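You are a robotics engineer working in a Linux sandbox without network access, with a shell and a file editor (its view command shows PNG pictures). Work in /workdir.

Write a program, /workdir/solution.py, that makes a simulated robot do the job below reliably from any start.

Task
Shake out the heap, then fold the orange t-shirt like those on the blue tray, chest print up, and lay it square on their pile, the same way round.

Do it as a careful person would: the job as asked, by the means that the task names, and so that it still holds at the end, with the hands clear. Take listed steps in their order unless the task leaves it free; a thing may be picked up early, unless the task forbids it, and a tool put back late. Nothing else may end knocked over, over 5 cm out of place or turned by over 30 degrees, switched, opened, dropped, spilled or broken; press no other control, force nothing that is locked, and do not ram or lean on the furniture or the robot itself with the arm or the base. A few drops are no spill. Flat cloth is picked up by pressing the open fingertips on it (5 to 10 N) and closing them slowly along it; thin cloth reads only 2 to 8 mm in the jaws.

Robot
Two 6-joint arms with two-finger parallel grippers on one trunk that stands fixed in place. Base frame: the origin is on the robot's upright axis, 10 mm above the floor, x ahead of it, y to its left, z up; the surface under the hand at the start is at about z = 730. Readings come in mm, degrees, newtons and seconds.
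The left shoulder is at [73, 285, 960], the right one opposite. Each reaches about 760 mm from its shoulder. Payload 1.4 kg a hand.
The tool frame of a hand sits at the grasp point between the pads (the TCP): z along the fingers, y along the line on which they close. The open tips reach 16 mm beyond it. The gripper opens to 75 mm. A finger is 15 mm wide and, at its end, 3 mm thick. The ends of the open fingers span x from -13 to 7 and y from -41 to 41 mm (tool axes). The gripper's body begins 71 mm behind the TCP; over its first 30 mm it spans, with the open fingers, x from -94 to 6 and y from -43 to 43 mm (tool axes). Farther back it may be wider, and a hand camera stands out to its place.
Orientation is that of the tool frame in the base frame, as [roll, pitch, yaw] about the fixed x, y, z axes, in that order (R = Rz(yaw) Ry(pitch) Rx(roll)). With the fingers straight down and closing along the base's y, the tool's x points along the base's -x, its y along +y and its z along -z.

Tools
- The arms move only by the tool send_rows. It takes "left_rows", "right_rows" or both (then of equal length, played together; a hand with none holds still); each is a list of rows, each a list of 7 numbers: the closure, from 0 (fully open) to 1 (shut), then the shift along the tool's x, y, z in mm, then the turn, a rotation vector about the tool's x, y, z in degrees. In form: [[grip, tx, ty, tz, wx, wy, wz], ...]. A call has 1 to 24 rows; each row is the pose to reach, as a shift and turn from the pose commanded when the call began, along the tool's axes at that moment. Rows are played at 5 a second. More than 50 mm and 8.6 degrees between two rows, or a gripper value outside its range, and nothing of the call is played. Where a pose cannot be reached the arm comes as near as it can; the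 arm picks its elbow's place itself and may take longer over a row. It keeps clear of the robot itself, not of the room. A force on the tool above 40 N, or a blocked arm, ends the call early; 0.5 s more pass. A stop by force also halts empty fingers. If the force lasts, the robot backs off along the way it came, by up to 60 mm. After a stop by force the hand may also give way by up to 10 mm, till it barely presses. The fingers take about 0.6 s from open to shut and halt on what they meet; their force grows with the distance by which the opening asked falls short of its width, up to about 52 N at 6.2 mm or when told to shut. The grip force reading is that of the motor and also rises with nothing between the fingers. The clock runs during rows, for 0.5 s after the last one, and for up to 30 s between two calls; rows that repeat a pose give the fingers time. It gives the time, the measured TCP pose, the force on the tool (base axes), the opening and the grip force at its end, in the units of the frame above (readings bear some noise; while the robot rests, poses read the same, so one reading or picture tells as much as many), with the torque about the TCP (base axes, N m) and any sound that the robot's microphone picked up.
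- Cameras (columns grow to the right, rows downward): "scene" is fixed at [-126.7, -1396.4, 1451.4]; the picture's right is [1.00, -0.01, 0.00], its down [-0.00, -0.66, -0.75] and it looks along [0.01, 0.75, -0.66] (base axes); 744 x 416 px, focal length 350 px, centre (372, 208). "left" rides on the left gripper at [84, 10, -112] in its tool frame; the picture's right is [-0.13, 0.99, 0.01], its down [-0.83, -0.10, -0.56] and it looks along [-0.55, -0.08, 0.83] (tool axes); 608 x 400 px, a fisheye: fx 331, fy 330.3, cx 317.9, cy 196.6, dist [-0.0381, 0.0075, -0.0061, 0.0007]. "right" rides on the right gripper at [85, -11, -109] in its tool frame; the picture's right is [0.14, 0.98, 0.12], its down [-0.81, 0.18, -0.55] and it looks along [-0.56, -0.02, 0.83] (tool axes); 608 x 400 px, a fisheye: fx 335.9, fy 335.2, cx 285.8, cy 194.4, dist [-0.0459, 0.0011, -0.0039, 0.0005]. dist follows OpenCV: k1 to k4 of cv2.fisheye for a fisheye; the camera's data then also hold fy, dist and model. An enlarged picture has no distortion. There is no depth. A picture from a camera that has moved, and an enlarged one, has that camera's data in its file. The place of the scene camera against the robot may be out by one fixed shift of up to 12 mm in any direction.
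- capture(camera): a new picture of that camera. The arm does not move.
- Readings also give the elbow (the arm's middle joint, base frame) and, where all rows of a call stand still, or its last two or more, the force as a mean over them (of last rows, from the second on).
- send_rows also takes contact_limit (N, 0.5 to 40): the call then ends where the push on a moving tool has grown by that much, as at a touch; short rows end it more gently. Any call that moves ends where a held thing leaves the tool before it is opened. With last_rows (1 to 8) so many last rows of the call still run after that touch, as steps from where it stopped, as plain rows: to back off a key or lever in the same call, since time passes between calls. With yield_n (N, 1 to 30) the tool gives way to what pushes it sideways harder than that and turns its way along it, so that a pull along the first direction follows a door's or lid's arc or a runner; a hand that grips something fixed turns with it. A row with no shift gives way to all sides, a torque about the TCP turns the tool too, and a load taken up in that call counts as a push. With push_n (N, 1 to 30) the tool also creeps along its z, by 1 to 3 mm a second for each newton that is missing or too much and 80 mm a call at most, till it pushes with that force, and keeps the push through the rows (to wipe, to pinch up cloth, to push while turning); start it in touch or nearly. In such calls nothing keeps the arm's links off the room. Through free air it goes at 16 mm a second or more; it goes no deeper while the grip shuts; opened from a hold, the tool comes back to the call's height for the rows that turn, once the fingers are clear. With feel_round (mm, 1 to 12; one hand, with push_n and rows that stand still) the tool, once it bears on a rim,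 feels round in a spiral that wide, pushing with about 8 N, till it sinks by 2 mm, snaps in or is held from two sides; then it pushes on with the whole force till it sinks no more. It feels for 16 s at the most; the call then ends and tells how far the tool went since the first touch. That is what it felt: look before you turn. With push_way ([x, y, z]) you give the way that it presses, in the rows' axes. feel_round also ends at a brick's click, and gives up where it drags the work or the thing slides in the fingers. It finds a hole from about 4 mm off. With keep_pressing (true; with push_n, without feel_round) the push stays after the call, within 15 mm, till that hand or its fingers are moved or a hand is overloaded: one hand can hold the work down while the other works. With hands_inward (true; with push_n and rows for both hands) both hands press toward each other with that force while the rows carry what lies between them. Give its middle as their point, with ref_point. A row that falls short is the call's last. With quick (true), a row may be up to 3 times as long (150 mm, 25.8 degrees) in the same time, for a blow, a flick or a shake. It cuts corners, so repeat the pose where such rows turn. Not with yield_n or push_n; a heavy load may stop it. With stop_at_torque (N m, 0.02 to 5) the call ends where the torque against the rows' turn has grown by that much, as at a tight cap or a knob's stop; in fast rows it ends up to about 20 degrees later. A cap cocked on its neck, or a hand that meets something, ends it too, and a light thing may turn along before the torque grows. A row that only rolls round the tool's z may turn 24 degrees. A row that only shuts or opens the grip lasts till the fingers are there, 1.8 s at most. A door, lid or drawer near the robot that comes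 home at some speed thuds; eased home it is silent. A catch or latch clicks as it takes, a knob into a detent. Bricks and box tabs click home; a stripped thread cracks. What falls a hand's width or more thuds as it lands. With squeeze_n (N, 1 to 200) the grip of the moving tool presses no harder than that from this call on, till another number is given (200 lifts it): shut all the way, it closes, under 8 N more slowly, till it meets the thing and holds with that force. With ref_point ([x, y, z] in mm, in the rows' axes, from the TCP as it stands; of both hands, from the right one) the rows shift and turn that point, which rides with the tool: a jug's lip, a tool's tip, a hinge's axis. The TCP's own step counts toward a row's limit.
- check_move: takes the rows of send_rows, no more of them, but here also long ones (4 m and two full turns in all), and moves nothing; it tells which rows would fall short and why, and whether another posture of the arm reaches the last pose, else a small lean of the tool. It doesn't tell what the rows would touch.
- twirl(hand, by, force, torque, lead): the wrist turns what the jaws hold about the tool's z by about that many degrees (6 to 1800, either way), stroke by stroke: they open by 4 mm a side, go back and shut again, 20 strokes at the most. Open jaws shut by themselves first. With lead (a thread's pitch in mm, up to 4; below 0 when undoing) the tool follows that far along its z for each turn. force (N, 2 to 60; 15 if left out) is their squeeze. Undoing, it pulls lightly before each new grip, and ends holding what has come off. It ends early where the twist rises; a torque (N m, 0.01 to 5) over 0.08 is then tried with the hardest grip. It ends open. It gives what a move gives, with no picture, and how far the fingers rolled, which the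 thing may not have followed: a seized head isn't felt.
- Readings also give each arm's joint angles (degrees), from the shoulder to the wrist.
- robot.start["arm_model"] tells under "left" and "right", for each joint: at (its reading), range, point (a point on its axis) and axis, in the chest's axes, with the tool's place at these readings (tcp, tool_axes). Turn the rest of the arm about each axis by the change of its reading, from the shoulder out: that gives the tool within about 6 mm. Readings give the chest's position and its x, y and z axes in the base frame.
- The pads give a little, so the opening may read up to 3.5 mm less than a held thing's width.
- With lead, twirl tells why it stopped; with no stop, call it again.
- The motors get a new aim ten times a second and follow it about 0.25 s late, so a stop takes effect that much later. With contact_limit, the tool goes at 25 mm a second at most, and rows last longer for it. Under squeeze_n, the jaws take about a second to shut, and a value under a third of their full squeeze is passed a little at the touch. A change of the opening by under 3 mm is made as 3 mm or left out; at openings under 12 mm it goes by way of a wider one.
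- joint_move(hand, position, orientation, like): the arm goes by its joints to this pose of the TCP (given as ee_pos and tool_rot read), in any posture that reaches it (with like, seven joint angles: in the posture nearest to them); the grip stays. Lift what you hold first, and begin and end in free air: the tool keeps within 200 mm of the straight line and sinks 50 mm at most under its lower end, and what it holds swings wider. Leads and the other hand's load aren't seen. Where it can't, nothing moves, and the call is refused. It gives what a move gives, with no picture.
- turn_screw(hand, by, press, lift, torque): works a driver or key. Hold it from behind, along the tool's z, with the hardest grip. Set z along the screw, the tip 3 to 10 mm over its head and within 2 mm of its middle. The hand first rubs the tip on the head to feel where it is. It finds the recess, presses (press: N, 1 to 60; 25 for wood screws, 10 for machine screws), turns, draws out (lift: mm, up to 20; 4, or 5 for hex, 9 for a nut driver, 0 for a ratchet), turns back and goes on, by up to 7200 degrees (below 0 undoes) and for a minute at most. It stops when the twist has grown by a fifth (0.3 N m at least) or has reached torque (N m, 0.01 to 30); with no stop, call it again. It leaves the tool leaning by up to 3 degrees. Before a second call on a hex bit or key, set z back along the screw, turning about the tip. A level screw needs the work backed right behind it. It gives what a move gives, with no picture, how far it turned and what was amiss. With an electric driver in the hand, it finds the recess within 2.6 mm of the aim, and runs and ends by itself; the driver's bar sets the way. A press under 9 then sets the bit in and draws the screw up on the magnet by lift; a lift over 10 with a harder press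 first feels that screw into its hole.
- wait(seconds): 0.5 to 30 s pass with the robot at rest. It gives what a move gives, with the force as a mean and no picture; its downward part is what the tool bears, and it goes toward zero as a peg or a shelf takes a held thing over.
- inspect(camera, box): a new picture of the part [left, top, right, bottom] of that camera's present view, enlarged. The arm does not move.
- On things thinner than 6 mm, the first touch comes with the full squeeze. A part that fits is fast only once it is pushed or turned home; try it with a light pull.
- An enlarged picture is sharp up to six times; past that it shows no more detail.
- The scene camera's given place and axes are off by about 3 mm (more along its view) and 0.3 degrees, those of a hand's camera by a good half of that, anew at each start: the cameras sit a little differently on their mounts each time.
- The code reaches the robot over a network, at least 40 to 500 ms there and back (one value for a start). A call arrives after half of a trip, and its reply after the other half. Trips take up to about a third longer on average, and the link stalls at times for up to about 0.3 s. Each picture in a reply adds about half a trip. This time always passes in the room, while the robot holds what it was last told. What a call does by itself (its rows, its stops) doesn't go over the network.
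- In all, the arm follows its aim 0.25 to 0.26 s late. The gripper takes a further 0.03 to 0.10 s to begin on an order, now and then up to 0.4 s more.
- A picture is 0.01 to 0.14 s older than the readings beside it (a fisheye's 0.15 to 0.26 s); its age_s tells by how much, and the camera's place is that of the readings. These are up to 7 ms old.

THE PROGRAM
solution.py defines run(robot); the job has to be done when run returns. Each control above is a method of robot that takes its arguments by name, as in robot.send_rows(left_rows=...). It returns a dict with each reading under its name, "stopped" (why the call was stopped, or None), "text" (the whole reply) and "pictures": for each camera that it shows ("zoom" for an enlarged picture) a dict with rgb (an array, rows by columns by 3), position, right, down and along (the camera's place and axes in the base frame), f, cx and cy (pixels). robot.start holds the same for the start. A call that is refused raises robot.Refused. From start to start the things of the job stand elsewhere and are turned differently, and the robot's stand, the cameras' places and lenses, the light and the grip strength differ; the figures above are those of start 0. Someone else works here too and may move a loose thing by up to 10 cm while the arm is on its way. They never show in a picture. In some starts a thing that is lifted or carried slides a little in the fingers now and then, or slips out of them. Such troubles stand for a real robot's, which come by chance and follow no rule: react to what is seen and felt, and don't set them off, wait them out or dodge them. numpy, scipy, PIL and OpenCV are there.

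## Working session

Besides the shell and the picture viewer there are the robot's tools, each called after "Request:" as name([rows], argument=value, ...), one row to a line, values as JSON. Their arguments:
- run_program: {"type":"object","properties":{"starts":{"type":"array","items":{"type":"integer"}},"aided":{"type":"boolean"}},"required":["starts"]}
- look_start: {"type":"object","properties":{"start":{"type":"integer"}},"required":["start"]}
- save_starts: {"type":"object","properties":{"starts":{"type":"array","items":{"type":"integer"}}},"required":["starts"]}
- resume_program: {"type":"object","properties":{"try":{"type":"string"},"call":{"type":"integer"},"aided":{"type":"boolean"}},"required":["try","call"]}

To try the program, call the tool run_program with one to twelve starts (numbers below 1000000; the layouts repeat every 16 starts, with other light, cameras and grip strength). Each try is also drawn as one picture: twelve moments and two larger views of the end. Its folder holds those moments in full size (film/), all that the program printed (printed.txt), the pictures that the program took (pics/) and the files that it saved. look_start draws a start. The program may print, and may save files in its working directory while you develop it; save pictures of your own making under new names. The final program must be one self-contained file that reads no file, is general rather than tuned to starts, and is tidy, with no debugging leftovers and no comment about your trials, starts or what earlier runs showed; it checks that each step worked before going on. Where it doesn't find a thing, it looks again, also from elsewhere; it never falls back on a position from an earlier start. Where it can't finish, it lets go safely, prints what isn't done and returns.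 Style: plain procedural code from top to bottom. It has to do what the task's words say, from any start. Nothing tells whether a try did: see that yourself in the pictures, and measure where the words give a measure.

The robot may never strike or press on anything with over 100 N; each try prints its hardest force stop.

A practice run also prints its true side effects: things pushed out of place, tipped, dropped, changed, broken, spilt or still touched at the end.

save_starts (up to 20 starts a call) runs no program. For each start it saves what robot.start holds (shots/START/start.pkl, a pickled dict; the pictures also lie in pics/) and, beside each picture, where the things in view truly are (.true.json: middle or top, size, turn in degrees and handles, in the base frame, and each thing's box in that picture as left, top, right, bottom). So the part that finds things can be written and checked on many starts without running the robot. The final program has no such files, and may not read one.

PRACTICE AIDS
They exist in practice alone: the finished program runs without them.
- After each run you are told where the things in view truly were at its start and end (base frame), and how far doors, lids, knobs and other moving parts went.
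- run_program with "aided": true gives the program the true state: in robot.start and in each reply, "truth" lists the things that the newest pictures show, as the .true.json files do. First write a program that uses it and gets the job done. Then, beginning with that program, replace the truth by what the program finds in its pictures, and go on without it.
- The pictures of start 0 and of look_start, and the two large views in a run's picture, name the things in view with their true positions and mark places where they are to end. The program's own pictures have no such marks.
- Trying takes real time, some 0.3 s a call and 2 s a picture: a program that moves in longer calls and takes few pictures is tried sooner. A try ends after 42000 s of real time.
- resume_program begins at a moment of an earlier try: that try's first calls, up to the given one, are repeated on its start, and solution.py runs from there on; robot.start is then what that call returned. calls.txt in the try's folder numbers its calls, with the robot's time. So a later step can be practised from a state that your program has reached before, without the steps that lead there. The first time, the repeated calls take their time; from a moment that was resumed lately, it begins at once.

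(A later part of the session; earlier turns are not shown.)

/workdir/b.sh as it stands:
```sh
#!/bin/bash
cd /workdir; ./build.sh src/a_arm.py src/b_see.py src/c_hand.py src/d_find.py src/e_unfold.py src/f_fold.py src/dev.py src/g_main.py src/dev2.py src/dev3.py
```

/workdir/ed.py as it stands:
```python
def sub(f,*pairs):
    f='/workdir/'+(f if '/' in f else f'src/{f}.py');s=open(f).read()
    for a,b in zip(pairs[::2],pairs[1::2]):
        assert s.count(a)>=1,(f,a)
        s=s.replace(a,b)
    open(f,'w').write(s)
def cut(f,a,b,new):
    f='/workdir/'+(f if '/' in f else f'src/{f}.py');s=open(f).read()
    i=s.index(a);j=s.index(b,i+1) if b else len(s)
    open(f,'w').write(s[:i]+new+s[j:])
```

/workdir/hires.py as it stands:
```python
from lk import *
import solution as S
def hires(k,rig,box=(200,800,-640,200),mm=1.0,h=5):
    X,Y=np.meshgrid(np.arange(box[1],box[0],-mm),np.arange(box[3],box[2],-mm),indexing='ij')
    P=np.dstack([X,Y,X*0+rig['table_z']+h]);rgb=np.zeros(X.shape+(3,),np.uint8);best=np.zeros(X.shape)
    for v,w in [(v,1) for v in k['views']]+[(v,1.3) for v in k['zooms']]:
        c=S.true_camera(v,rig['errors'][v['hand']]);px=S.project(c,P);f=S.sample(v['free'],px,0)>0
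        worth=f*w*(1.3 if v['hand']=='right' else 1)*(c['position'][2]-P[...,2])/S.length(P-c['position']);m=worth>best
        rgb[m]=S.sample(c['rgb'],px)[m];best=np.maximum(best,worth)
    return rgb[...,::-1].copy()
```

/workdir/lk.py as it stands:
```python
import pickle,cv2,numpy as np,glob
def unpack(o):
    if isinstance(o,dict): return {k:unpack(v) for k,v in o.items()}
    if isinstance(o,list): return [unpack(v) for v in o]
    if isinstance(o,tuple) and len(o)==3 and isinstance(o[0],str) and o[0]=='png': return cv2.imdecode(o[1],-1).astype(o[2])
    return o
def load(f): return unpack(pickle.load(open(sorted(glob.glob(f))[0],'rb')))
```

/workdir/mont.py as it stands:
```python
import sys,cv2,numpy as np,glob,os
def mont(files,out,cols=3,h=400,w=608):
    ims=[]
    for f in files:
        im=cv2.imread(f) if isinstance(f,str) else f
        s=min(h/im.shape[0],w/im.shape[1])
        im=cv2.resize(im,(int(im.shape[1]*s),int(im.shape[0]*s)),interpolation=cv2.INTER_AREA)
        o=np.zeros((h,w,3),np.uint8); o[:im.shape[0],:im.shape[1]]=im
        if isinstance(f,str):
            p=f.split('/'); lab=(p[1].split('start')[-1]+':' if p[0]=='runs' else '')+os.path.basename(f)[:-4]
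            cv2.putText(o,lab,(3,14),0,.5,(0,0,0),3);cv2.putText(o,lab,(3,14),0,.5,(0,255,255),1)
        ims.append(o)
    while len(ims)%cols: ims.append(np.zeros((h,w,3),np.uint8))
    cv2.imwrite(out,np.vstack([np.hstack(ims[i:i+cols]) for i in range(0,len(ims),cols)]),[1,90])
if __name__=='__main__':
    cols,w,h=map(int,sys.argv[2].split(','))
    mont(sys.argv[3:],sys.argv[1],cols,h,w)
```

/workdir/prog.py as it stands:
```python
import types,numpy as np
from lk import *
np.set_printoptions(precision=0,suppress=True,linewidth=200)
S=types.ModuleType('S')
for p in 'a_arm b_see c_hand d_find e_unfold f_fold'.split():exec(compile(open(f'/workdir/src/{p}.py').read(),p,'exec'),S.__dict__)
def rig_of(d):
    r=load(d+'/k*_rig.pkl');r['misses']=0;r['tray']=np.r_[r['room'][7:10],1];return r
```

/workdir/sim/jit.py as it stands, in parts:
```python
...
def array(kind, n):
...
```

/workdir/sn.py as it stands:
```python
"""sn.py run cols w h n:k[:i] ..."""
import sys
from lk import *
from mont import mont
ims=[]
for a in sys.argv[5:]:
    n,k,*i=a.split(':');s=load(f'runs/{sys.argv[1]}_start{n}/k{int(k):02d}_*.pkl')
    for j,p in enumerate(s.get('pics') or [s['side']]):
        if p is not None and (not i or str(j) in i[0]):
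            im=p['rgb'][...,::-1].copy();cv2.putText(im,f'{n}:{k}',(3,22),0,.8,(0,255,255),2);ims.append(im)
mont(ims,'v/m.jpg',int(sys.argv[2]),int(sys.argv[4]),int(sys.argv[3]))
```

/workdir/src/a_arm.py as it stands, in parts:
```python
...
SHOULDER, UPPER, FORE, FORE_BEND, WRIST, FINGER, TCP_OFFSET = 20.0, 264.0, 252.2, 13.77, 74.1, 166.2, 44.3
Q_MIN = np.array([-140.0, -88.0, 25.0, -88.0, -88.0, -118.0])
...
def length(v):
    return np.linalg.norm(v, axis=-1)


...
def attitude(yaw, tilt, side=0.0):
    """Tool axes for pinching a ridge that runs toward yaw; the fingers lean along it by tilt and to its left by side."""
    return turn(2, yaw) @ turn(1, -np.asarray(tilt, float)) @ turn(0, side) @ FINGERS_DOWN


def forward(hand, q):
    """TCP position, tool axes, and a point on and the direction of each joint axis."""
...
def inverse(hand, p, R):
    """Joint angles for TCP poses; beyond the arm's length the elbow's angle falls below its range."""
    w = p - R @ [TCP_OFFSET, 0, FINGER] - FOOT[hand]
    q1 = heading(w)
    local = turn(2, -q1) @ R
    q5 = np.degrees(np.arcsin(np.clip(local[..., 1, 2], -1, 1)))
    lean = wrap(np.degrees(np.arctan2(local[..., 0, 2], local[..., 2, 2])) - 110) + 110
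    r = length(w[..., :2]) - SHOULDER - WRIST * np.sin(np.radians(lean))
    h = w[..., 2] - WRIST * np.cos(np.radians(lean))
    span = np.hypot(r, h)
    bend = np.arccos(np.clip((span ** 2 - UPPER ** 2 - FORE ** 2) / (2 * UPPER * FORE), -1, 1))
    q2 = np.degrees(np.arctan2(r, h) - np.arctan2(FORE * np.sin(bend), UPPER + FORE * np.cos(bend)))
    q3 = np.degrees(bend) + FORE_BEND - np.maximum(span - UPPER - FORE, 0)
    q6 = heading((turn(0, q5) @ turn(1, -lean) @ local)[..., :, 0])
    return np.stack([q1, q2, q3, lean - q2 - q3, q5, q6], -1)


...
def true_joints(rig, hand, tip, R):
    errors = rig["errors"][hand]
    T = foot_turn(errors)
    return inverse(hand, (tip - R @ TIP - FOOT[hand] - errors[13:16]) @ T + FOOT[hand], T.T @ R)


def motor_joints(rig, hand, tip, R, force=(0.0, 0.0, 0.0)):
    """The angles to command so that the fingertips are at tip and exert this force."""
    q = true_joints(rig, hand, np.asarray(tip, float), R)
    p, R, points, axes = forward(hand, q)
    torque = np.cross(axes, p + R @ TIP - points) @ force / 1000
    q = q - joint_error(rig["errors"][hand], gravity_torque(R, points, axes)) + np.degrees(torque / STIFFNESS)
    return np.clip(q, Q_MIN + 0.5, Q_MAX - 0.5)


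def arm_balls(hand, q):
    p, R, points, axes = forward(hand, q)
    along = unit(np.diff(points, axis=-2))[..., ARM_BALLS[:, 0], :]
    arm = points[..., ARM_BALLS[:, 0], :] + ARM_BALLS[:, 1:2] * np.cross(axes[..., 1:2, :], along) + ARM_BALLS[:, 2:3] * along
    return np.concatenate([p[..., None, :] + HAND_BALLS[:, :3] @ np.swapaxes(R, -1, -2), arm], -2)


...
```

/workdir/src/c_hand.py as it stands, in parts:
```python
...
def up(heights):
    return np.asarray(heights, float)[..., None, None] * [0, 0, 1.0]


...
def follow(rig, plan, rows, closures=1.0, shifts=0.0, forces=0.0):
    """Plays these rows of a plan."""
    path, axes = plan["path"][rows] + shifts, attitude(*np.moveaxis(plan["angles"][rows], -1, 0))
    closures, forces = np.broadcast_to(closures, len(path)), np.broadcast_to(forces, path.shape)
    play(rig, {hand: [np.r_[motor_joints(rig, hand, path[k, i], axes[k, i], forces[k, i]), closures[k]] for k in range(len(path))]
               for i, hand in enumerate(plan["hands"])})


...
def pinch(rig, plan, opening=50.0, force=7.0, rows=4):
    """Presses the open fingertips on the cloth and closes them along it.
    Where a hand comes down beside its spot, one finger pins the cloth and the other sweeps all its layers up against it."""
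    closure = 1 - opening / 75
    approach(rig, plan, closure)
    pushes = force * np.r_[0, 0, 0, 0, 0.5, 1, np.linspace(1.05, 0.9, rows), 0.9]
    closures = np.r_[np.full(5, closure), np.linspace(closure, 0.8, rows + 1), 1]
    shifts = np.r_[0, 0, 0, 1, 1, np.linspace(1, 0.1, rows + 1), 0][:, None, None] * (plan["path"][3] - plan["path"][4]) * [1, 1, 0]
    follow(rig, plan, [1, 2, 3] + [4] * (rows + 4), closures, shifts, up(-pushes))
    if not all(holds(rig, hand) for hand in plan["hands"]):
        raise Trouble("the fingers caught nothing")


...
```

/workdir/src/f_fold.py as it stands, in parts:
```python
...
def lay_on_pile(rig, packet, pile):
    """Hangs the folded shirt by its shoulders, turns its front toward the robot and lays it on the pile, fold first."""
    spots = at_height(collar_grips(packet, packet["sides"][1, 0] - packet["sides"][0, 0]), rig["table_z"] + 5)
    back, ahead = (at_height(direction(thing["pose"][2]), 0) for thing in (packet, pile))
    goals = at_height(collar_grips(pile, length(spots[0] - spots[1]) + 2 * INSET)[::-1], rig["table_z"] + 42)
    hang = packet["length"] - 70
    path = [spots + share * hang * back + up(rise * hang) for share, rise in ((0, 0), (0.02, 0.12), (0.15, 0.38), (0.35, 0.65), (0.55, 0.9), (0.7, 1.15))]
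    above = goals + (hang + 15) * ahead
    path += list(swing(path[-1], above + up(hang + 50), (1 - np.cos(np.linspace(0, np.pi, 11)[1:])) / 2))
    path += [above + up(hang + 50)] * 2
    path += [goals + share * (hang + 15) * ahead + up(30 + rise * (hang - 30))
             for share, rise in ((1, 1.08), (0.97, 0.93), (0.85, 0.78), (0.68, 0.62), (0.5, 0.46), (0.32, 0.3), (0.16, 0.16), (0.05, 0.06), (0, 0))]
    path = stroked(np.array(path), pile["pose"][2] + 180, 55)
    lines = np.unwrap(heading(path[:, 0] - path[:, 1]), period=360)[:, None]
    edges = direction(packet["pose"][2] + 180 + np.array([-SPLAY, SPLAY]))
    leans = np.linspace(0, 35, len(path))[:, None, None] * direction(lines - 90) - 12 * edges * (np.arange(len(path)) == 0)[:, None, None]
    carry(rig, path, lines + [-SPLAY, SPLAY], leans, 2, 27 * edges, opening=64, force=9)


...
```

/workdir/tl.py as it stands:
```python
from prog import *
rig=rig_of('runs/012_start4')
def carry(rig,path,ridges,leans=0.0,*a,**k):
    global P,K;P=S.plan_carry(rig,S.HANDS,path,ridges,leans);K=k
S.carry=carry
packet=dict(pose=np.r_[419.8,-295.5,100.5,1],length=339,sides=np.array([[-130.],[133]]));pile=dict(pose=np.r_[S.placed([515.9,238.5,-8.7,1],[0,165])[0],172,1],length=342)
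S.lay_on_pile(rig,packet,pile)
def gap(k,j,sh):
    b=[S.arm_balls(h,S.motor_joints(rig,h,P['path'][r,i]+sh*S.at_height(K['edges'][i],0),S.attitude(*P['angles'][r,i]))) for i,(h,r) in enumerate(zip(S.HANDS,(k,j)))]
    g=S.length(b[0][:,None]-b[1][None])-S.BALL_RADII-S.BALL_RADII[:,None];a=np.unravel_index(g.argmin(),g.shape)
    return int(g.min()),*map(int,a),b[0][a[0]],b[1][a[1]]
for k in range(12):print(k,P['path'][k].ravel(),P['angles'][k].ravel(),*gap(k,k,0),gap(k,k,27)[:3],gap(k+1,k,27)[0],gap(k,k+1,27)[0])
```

```bash
cd /workdir; sed -i 's/global P,K;P=S.plan_carry(rig,S.HANDS,path,ridges,leans);K=k/global P,K;P=S.plan_carry(rig,S.HANDS,path,ridges,leans,sweeps=a[1]);K=dict(edges=a[1]*0)/; s/for k in range(12):print.*/for k in range(len(P["path"])-1):print(k,P["path"][k].ravel(),P["angles"][k].ravel(),gap(k,k,0)[:3],gap(k+1,k,0)[0])/' tl.py; OMP_NUM_THREADS=1 python3 tl.py; ./b.sh
```

```text
0 [ 287. -244.  906.  521. -225.  906.] [-51.  34.  -9.  49.  39.   0.] (20, 15, 12) 52
1 [ 294. -259.  846.  523. -225.  846.] [-52.  32.  -5.  50.  38.   2.] (32, 15, 12) 58
2 [ 297. -267.  791.  524. -224.  791.] [-54.  33.   1.  51.  37.   6.] (35, 15, 9) 36
3 [ 297. -267.  756.  524. -224.  756.] [-56.  34.  12.  52.  37.  12.] (16, 15, 8) 43
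4 [ 312. -244.  736.  502. -209.  736.] [-48.  32.  12.  54.  32.  12.] (36, 14, 8) 30
5 [ 311. -239.  768.  501. -204.  768.] [-47.  30.   5.  51.  32.  11.] (45, 14, 8) 10
6 [ 305. -205.  838.  495. -169.  838.] [-46.  29.   0.  49.  32.  11.] (38, 15, 10) 14
7 [ 295. -152.  910.  485. -117.  910.] [-47.  29.  -3.  46.  33.  12.] (22, 15, 12) 39
8 [285. -99. 978. 475. -64. 978.] [-48.  30.  -3.  43.  33.  16.] (30, 15, 12) 60
9 [ 278.  -59. 1045.  468.  -24. 1045.] [-51.  29.  -1.  40.  33.  19.] (42, 15, 12) 43
10 [ 276.  -47. 1046.  467.  -21. 1046.] [-55.  27.   2.  35.  32.  22.] (44, 15, 12) 56
11 [ 272.  -13. 1049.  465.  -12. 1049.] [-61.  22.   6.  28.  30.  23.] (49, 15, 12) 81
12 [ 269.   41. 1055.  458.    1. 1055.] [-69.  16.  11.  19.  27.  24.] (69, 15, 13) 112
13 [ 271.  107. 1061.  443.   20. 1061.] [-78.  11.  15.  10.  25.  25.] (75, 2, 5) 131
14 [ 281.  177. 1068.  420.   44. 1068.] [-87.   6.  19.  -0.  22.  26.] (77, 2, 5) 134
15 [ 296.  242. 1076.  391.   74. 1076.] [-96.  -1.  22. -10.  19.  27.] (80, 2, 5) 130
16 [ 314.  294. 1082.  362.  107. 1082.] [-104.   -7.   21.  -20.   17.   29.] (83, 2, 5) 118
17 [ 329.  330. 1087.  337.  137. 1087.] [-109.  -13.   19.  -28.   16.   32.] (80, 2, 0) 88
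18 [ 339.  351. 1090.  321.  159. 1090.] [-111.  -19.   15.  -34.   14.   34.] (62, 2, 0) 60
19 [ 342.  358. 1092.  315.  167. 1092.] [-112.  -24.   12.  -39.   13.   35.] (51, 2, 0) 48
20 [ 342.  358. 1092.  315.  167. 1092.] [-114.  -27.   10.  -42.   12.   36.] (48, 2, 0) 46
21 [ 342.  358. 1092.  315.  167. 1092.] [-116.  -28.    7.  -44.   11.   38.] (46, 2, 0) 43
22 [ 342.  358. 1061.  315.  167. 1061.] [-117.  -27.    4.  -46.   11.   39.] (45, 2, 0) 39
23 [ 350.  357. 1025.  323.  166. 1025.] [-118.  -27.    1.  -47.   11.   40.] (43, 2, 0) 35
24 [384. 352. 989. 357. 161. 989.] [-119.  -26.   -1.  -48.   11.   41.] (42, 2, 0) 36
25 [432. 346. 951. 405. 155. 951.] [-119.  -26.   -2.  -49.   12.   41.] (42, 2, 0) 37
26 [482. 339. 913. 456. 147. 913.] [-119.  -25.   -3.  -49.   13.   42.] (42, 2, 0) 37
27 [533. 331. 874. 506. 140. 874.] [-118.  -25.   -3.  -50.   14.   42.] (41, 2, 0) 36
28 [578. 325. 841. 551. 134. 841.] [-118.  -26.   -3.  -50.   15.   43.] (41, 2, 0) 34
29 [609. 321. 817. 582. 130. 817.] [-117.  -26.   -2.  -51.   16.   44.] (41, 2, 0) 35
30 [623. 319. 803. 596. 128. 803.] [-117.  -27.    0.  -51.   17.   45.] (41, 2, 0) 36
31 [650. 315. 803. 623. 124. 803.] [-116.  -29.    2.  -51.   18.   47.] (41, 2, 0) 36
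32 [678. 311. 807. 651. 120. 807.] [-115.  -32.    6.  -51.   19.   49.] (42, 2, 0) 45
33 [678. 311. 827. 651. 120. 827.] [-114.  -33.    7.  -51.   20.   50.] (41, 2, 0) 49
34 [678. 311. 862. 651. 120. 862.] [-113.  -34.    8.  -51.   20.   51.] (41, 2, 0) 55
35 [669. 311. 917. 643. 114. 917.] [-113.  -37.    9.  -51.   20.   51.] (46, 2, 0) 61
```

```bash
cd /workdir; sed -i 's/(0.55, 0.9), (0.7, 1.15))/(0.55, 0.92), (0.68, 1.15), (0.7, 1.26))/; s/path += \[above + up(hang + 50)\] \* 2/path += [above + up(hang + 50)]/' src/f_fold.py; ./b.sh
```

```text
(no output)
```

Request:
resume_program(try="015_start4", call=434, aided=true)

```text
start 4: the program ran to its end; ended at 612 s after 163 calls; force stops 0; side effects: none; picture: runs/017_start4/film.png
truly, at the start (base frame, mm): orange t-shirt middle [501.0, -322.0, 776.0], its own corners (two of the hem, then the upper outer ends) [[457.0, -378.0, 735.0], [474.0, -330.0, 735.0], [590.0, -371.0, 740.0], [442.0, -411.0, 735.0]], the middle of its top edge [418.0, -236.0, 737.0], 13% lying open
truly, at the end (base frame, mm): orange t-shirt middle [385.0, -112.0, 745.0], its own corners (two of the hem, then the upper outer ends) [[385.0, -271.0, 738.0], [467.0, -242.0, 742.0], [316.0, -174.0, 739.0], [452.0, -162.0, 755.0]], the middle of its top edge [406.0, -288.0, 735.0], 26% lying open; folded orange t-shirt middle [505.0, 365.0, 766.0]; folded orange t-shirt middle [500.0, 358.0, 747.0]
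```

```bash
cd /workdir; cut -c1-260 runs/017_start4/log.txt | grep -v -E "g0.0/.*g0.0/|^LOOK" | tail -n +6
```

```text
STRICT True
TRAY [518.9 349.5   7.6   1. ] calls 65
PLAN push_tray 28 9.0 4 0 [613.3 549.8 732.6] [  9.   33.7 -15. ] [663.4 378.3 732.6] [-8.5 27.3  1.6]
[523.5 +2.1 w2/73] send_rows n5 Q  l: [607.4 562.1 757.6] F[-7.  -5.4  4.2] g0.0/37.7
[528.5 +5.0 w19/92] send_rows n22   l: [658.  364.7 758.1] F[1.9 4.3 1.9] g0.0/37.8
[530.2 +1.7 w4/96] send_rows n5 Q  l: [638.2 390.3 919.3] F[7.8 0.9 0.1] g0.0/37.6
TRAY [504.9 231.5 -11.3   1. ] calls 90
PLAN lay_on_pile 37 5.0 3 95 [ 312.1 -243.6  735.6  501.7 -208.4  735.6] [-48.4  32.1  11.8  53.8  31.4  12. ] [669.2 300.9 806.6 631.2 111.9 806.6] [-116.7  -29.1    4.2  -53.4   15.7   44.3]
[549.1 +6.6 w4/121] send_rows n12 Q  l: [ 282.3 -246.1  932.7] F[-3.7  8.  -2.6] g63.9/0.1 r: [ 519.4 -234.4  927.2] F[0.1 0.  0.8] g63.5/0.1
[550.5 +1.4 w10/131] send_rows n11 Q  l: [ 282.1 -257.3  770. ] F[-0.7  4.1  7.6] g63.9/0.0 r: [ 527.  -229.8  758. ] F[-4.4  0.3  1.4] g63.5/0.4
    TEXT left hand out of reach, approached as far as the arm can: row 4 (row 4: the arm would meet the robot's body; short by 52.0 mm and 9.0 degrees)
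TROUBLE a move ended early (it fell short)
[558.0 +7.5 w100/259] send_rows n2   l: [ 284.4 -259.3  773.4] F[ 0.4 -0.6  1.4] g34.1/0.0 r: [ 526.2 -229.9  759.1] F[-1.  -0.4  0.7] g33.5/1.0
[559.9 +1.9 w28/288] send_rows n6 Q  l: [ 478.5 -174.   983. ] F[-4.3  7.2 -1.9] g34.1/0.1 r: [ 560.2 -408.8  922.8] F[ 3.7 -2.1 -0.3] g33.5/0.1
TRAY [504.9 231.5 -11.3   1. ] calls 117
TRAY [504.9 231.5 -11.3   1. ] calls 138
PLAN push_tray 30 1.0 1 0 [566.5  29.5 732.6] [-12.3  26.   15. ] [636.9 203.5 732.6] [ 5.8 22.2 -1. ]
[591.5 +1.8 w1/339] send_rows n6 Q  l: [561.   21.4 757.9] F[ 3.  -2.   3.2] g0.0/40.4
[596.9 +5.4 w17/356] send_rows n24   l: [629.2 213.7 756.5] F[ 1.4 -6.2  5.6] g0.0/40.8
[598.5 +1.6 w5/362] send_rows n5 Q  l: [618.7 200.4 926.3] F[-6.4  1.1 -2.1] g0.0/40.6
TRAY [503.9 358.5   7.3   1. ] calls 163
```

```bash
cd /workdir; cat > t3.py <<'E'
from prog import *
rig=rig_of('runs/012_start4')
for tip,a,f in (([297,-267,756],(-56,34,12),0),([297,-267,736],(-48.4,32.1,11.8),0),([297,-267,736],(-48.4,32.1,11.8),4.5),([297,-267,736],(-48.4,32.1,11.8),9)):
    q=S.motor_joints(rig,'left',tip,S.attitude(*a),(0,0,-f));b=S.arm_balls('left',q)
    d=S.length(np.maximum(b[:,[0,2]]-[178,858],0))-S.BALL_RADII
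    print(q,S.forward('left',q)[0],b[5],d.round())
E
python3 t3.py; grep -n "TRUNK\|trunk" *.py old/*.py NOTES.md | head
```

```text
[-73.  75.  35.  37.  21. -14.] [ 287. -275.  781.] [ 191. -173.  822.] [ 80.  51.  73.  48.  56.  -5.  19.  67. 100. 109. 134. 166. 140. 111.  91.  96.]
[-73.  87.  26.  59.  24. -22.] [ 260. -189.  696.] [ 160. -122.  778.] [ 54.  30.  58.  21.  -2. -18.  -4.  59.  70.  61.  76. 105.  77.  47.  27.  18.]
[-73.  89.  26.  60.  23. -22.] [ 252. -175.  679.] [ 155. -113.  768.] [ 46.  24.  54.  18.  -4. -18.  -8.  58.  65.  54.  67.  94.  63.  32.  13.  14.]
[-73.  91.  26.  62.  21. -22.] [ 244. -161.  663.] [ 151. -104.  759.] [ 38.  18.  49.  15.  -5. -18. -12.  56.  60.  47.  57.  82.  50.  17.  -1.  13.]
solution.py:27:# Front, half width and top of the trunk; front, half width and underside of the head.
solution.py:28:TRUNK, HEAD = (178.0, 490.0, 858.0), (50.0, 110.0, 1380.0)
solution.py:172:                  np.max([x - TRUNK[0], np.abs(y) - TRUNK[1], z - TRUNK[2]], 0)]
```

```bash
cd /workdir; cat > e1.py <<'E'
from ed import *
sub('a_arm','''    q3 = np.degrees(bend) + FORE_BEND - np.maximum(span - UPPER - FORE, 0)
''','''    q3 = np.degrees(bend) + FORE_BEND
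''','return np.stack([q1, q2, q3, lean','return np.stack([q1, q2, q3 - np.maximum(span - UPPER - FORE, 0), lean',
'''    q = true_joints(rig, hand, np.asarray(tip, float), R)
''','''    q = true_joints(rig, hand, np.asarray(tip, float), R)
    q[2] = max(q[2], FORE_BEND)
''','''    return np.clip(q, Q_MIN + 0.5''','''    q[1:4] += max(Q_MIN[2] + 0.5 - q[2], 0) * np.array([-0.5, 1, -0.5])
    return np.clip(q, Q_MIN + 0.5''')
cut('c_hand','    pushes = force *','    if not all(holds','''    pushes = force * np.r_[0, 0, 0, 0, 0.5, 1, np.linspace(1.2, 0.85, rows), 0.85]
    closures = np.r_[np.full(5, closure), np.linspace(closure, 0.8, rows + 1), 1]
    shares = np.r_[1, 1, np.linspace(1, 0, rows + 1), 0][:, None, None]
    closing = {key: np.vstack([plan[key][1:4], plan[key][4] + shares * (plan[key][3] - plan[key][4]) * used])
               for key, used in (("path", [1, 1, 0]), ("angles", 1))}
    follow(rig, {**plan, **closing}, slice(None), closures, forces=up(-pushes))
''')
E
PYTHONPATH=/workdir python3 e1.py; python3 t3.py | cut -c1-80; ./b.sh
```

```text
[-73.  75.  35.  37.  21. -14.] [ 287. -275.  781.] [ 191. -173.  822.] [ 80.  5
[-73.  81.  26.  45.  24. -22.] [ 284. -266.  761.] [ 177. -178.  807.] [ 77.  4
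[-73.  84.  26.  47.  23. -22.] [ 275. -251.  734.] [ 171. -166.  790.] [ 68.  4
[-73.  86.  26.  49.  21. -22.] [ 266. -235.  708.] [ 165. -153.  774.] [ 60.  3
```

Request:
resume_program(try="015_start4", call=434, aided=true)

```text
start 4: the program ran to its end; ended at 617 s after 180 calls; force stops 0; side effects: none; picture: runs/018_start4/film.png
truly, at the start (base frame, mm): orange t-shirt middle [501.0, -322.0, 776.0], its own corners (two of the hem, then the upper outer ends) [[457.0, -378.0, 735.0], [474.0, -330.0, 735.0], [590.0, -371.0, 740.0], [442.0, -411.0, 735.0]], the middle of its top edge [418.0, -236.0, 737.0], 13% lying open
truly, at the end (base frame, mm): orange t-shirt middle [512.0, 407.0, 786.0], its own corners (two of the hem, then the upper outer ends) [[627.0, 423.0, 790.0], [652.0, 331.0, 792.0], [526.0, 462.0, 787.0], [520.0, 370.0, 780.0]], the middle of its top edge [646.0, 409.0, 802.0], 25% lying open; folded orange t-shirt middle [511.0, 368.0, 765.0]; folded orange t-shirt middle [505.0, 361.0, 746.0]
```

```bash
cd /workdir; cut -c1-260 runs/018_start4/log.txt | grep -v -E "g0.0/.*g0.0/|^LOOK" | tail -n +11; python3 sn.py 018 3 500 335 4:5 4:6 4:7 4:8 4:9; cp v/m.jpg v/m1.jpg; BOX='(270,770,30,600)' H=55 python3 vw.py 018 4 3 1 4 10 12
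```

```text
[529.3 +1.6 w6/114] send_rows n5 Q  l: [640.8 398.8 928.7] F[-0.8 -0.4 -1.4] g0.0/37.6
TRAY [500.9 246.5 -11.    1. ] calls 90
PLAN lay_on_pile 37 5.0 1 95 [ 312.2 -244.1  735.6  501.5 -209.5  735.6] [-48.4  31.8  11.8  53.6  32.   12. ] [664.5 320.7 806.6 630.9 131.2 806.6] [-116.1  -30.     2.2  -52.1   16.1   46.8]
[547.6 +6.0 w4/141] send_rows n12 Q  l: [ 282.8 -244.2  933.4] F[-0.7  2.5 -0.1] g63.9/0.1 r: [ 519.6 -238.2  925.4] F[-4.1  1.4 -0.1] g63.5/0.0
[550.6 +3.0 w52/193] send_rows n11 Q  l: [ 303.2 -263.2  768.8] F[-0.3  0.4  9. ] g7.4/37.0 r: [ 506.1 -220.   757. ] F[ 0.7 -1.8  7.5] g6.5/30.9
[551.6 +1.0 w21/214] send_rows n2 Q  l: [ 301.7 -210.4  867.4] F[ 1.5 -4.4  0.1] g7.4/36.0 r: [ 494.5 -173.7  858.9] F[-1.8 -1.1 -2. ] g6.2/30.4
SNAP 5 lay_on_pile [ 307.5 -203.6  843.3  493.7 -167.3  839.9]
[553.5 +1.9 w30/253] send_rows n4 Q  l: [ 276.7  -62.4 1093.5] F[-0.5  3.9 -3.3] g7.4/35.6 r: [ 460.7  -32.3 1092.1] F[-5.6 -2.9 -5.1] g6.2/30.0
SNAP 6 lay_on_pile [ 280.   -58.5 1071.8  461.7  -24.8 1071.7]
[557.2 +3.7 w51/314] send_rows n10 Q  l: [ 324.9  368.2 1104.7] F[-1.3 -0.6 -1. ] g7.4/36.0 r: [ 290.9  189.2 1110.6] F[ 0.9  1.4 -0.1] g5.3/54.7
SNAP 7 lay_on_pile [ 329.2  375.  1086.9  298.4  194.3 1087. ]
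[559.3 +2.1 w40/364] send_rows n5 Q  l: [417.3 351.9 960.9] F[-2.6 -0.7  0.4] g7.4/35.8 r: [377.6 174.2 978.1] F[-0.4  1.7  0.7] g5.3/54.8
SNAP 8 lay_on_pile [419.3 359.8 945.6 386.7 178.  955. ]
[561.5 +2.2 w59/441] send_rows n5 Q  l: [607.5 320.2 823.7] F[-9.1  0.3  2. ] g7.4/35.7 r: [563.3 148.1 834.9] F[-5.5 -3.7  2. ] g5.3/54.9
SNAP 9 lay_on_pile [610.3 327.9 807.3 571.9 152.5 810.9]
[564.6 +3.1 w64/524] send_rows n9 Q  l: [633.5 309.7 994. ] F[ 4.4 -0.7  1.9] g36.3/0.1 r: [ 596.5  107.  1003.7] F[-7.6 -6.6 -1.7] g36.3/0.0
TRAY [500.9 245.5 -11.    1. ] calls 134
TRAY [502.9 245.5 -11.    1. ] calls 155
PLAN push_tray 28 10.0 4 0 [565.5  43.8 732.6] [-11.9  24.   15. ] [640.9 204.7 732.6] [ 5.6 23.  -0.9]
[597.4 +1.6 w1/577] send_rows n5 Q  l: [562.6  37.8 757.4] F[-2.4  2.8  1.7] g0.0/38.9
[602.4 +5.0 w64/641] send_rows n22   l: [631.5 212.9 756.9] F[ 0.8 -6.5  5.2] g0.0/39.3
[604.0 +1.6 w4/645] send_rows n5 Q  l: [621.4 201.  923.3] F[ 3.9 -1.   0.6] g0.0/38.7
TRAY [508.9 359.5   6.1   1. ] calls 180
```

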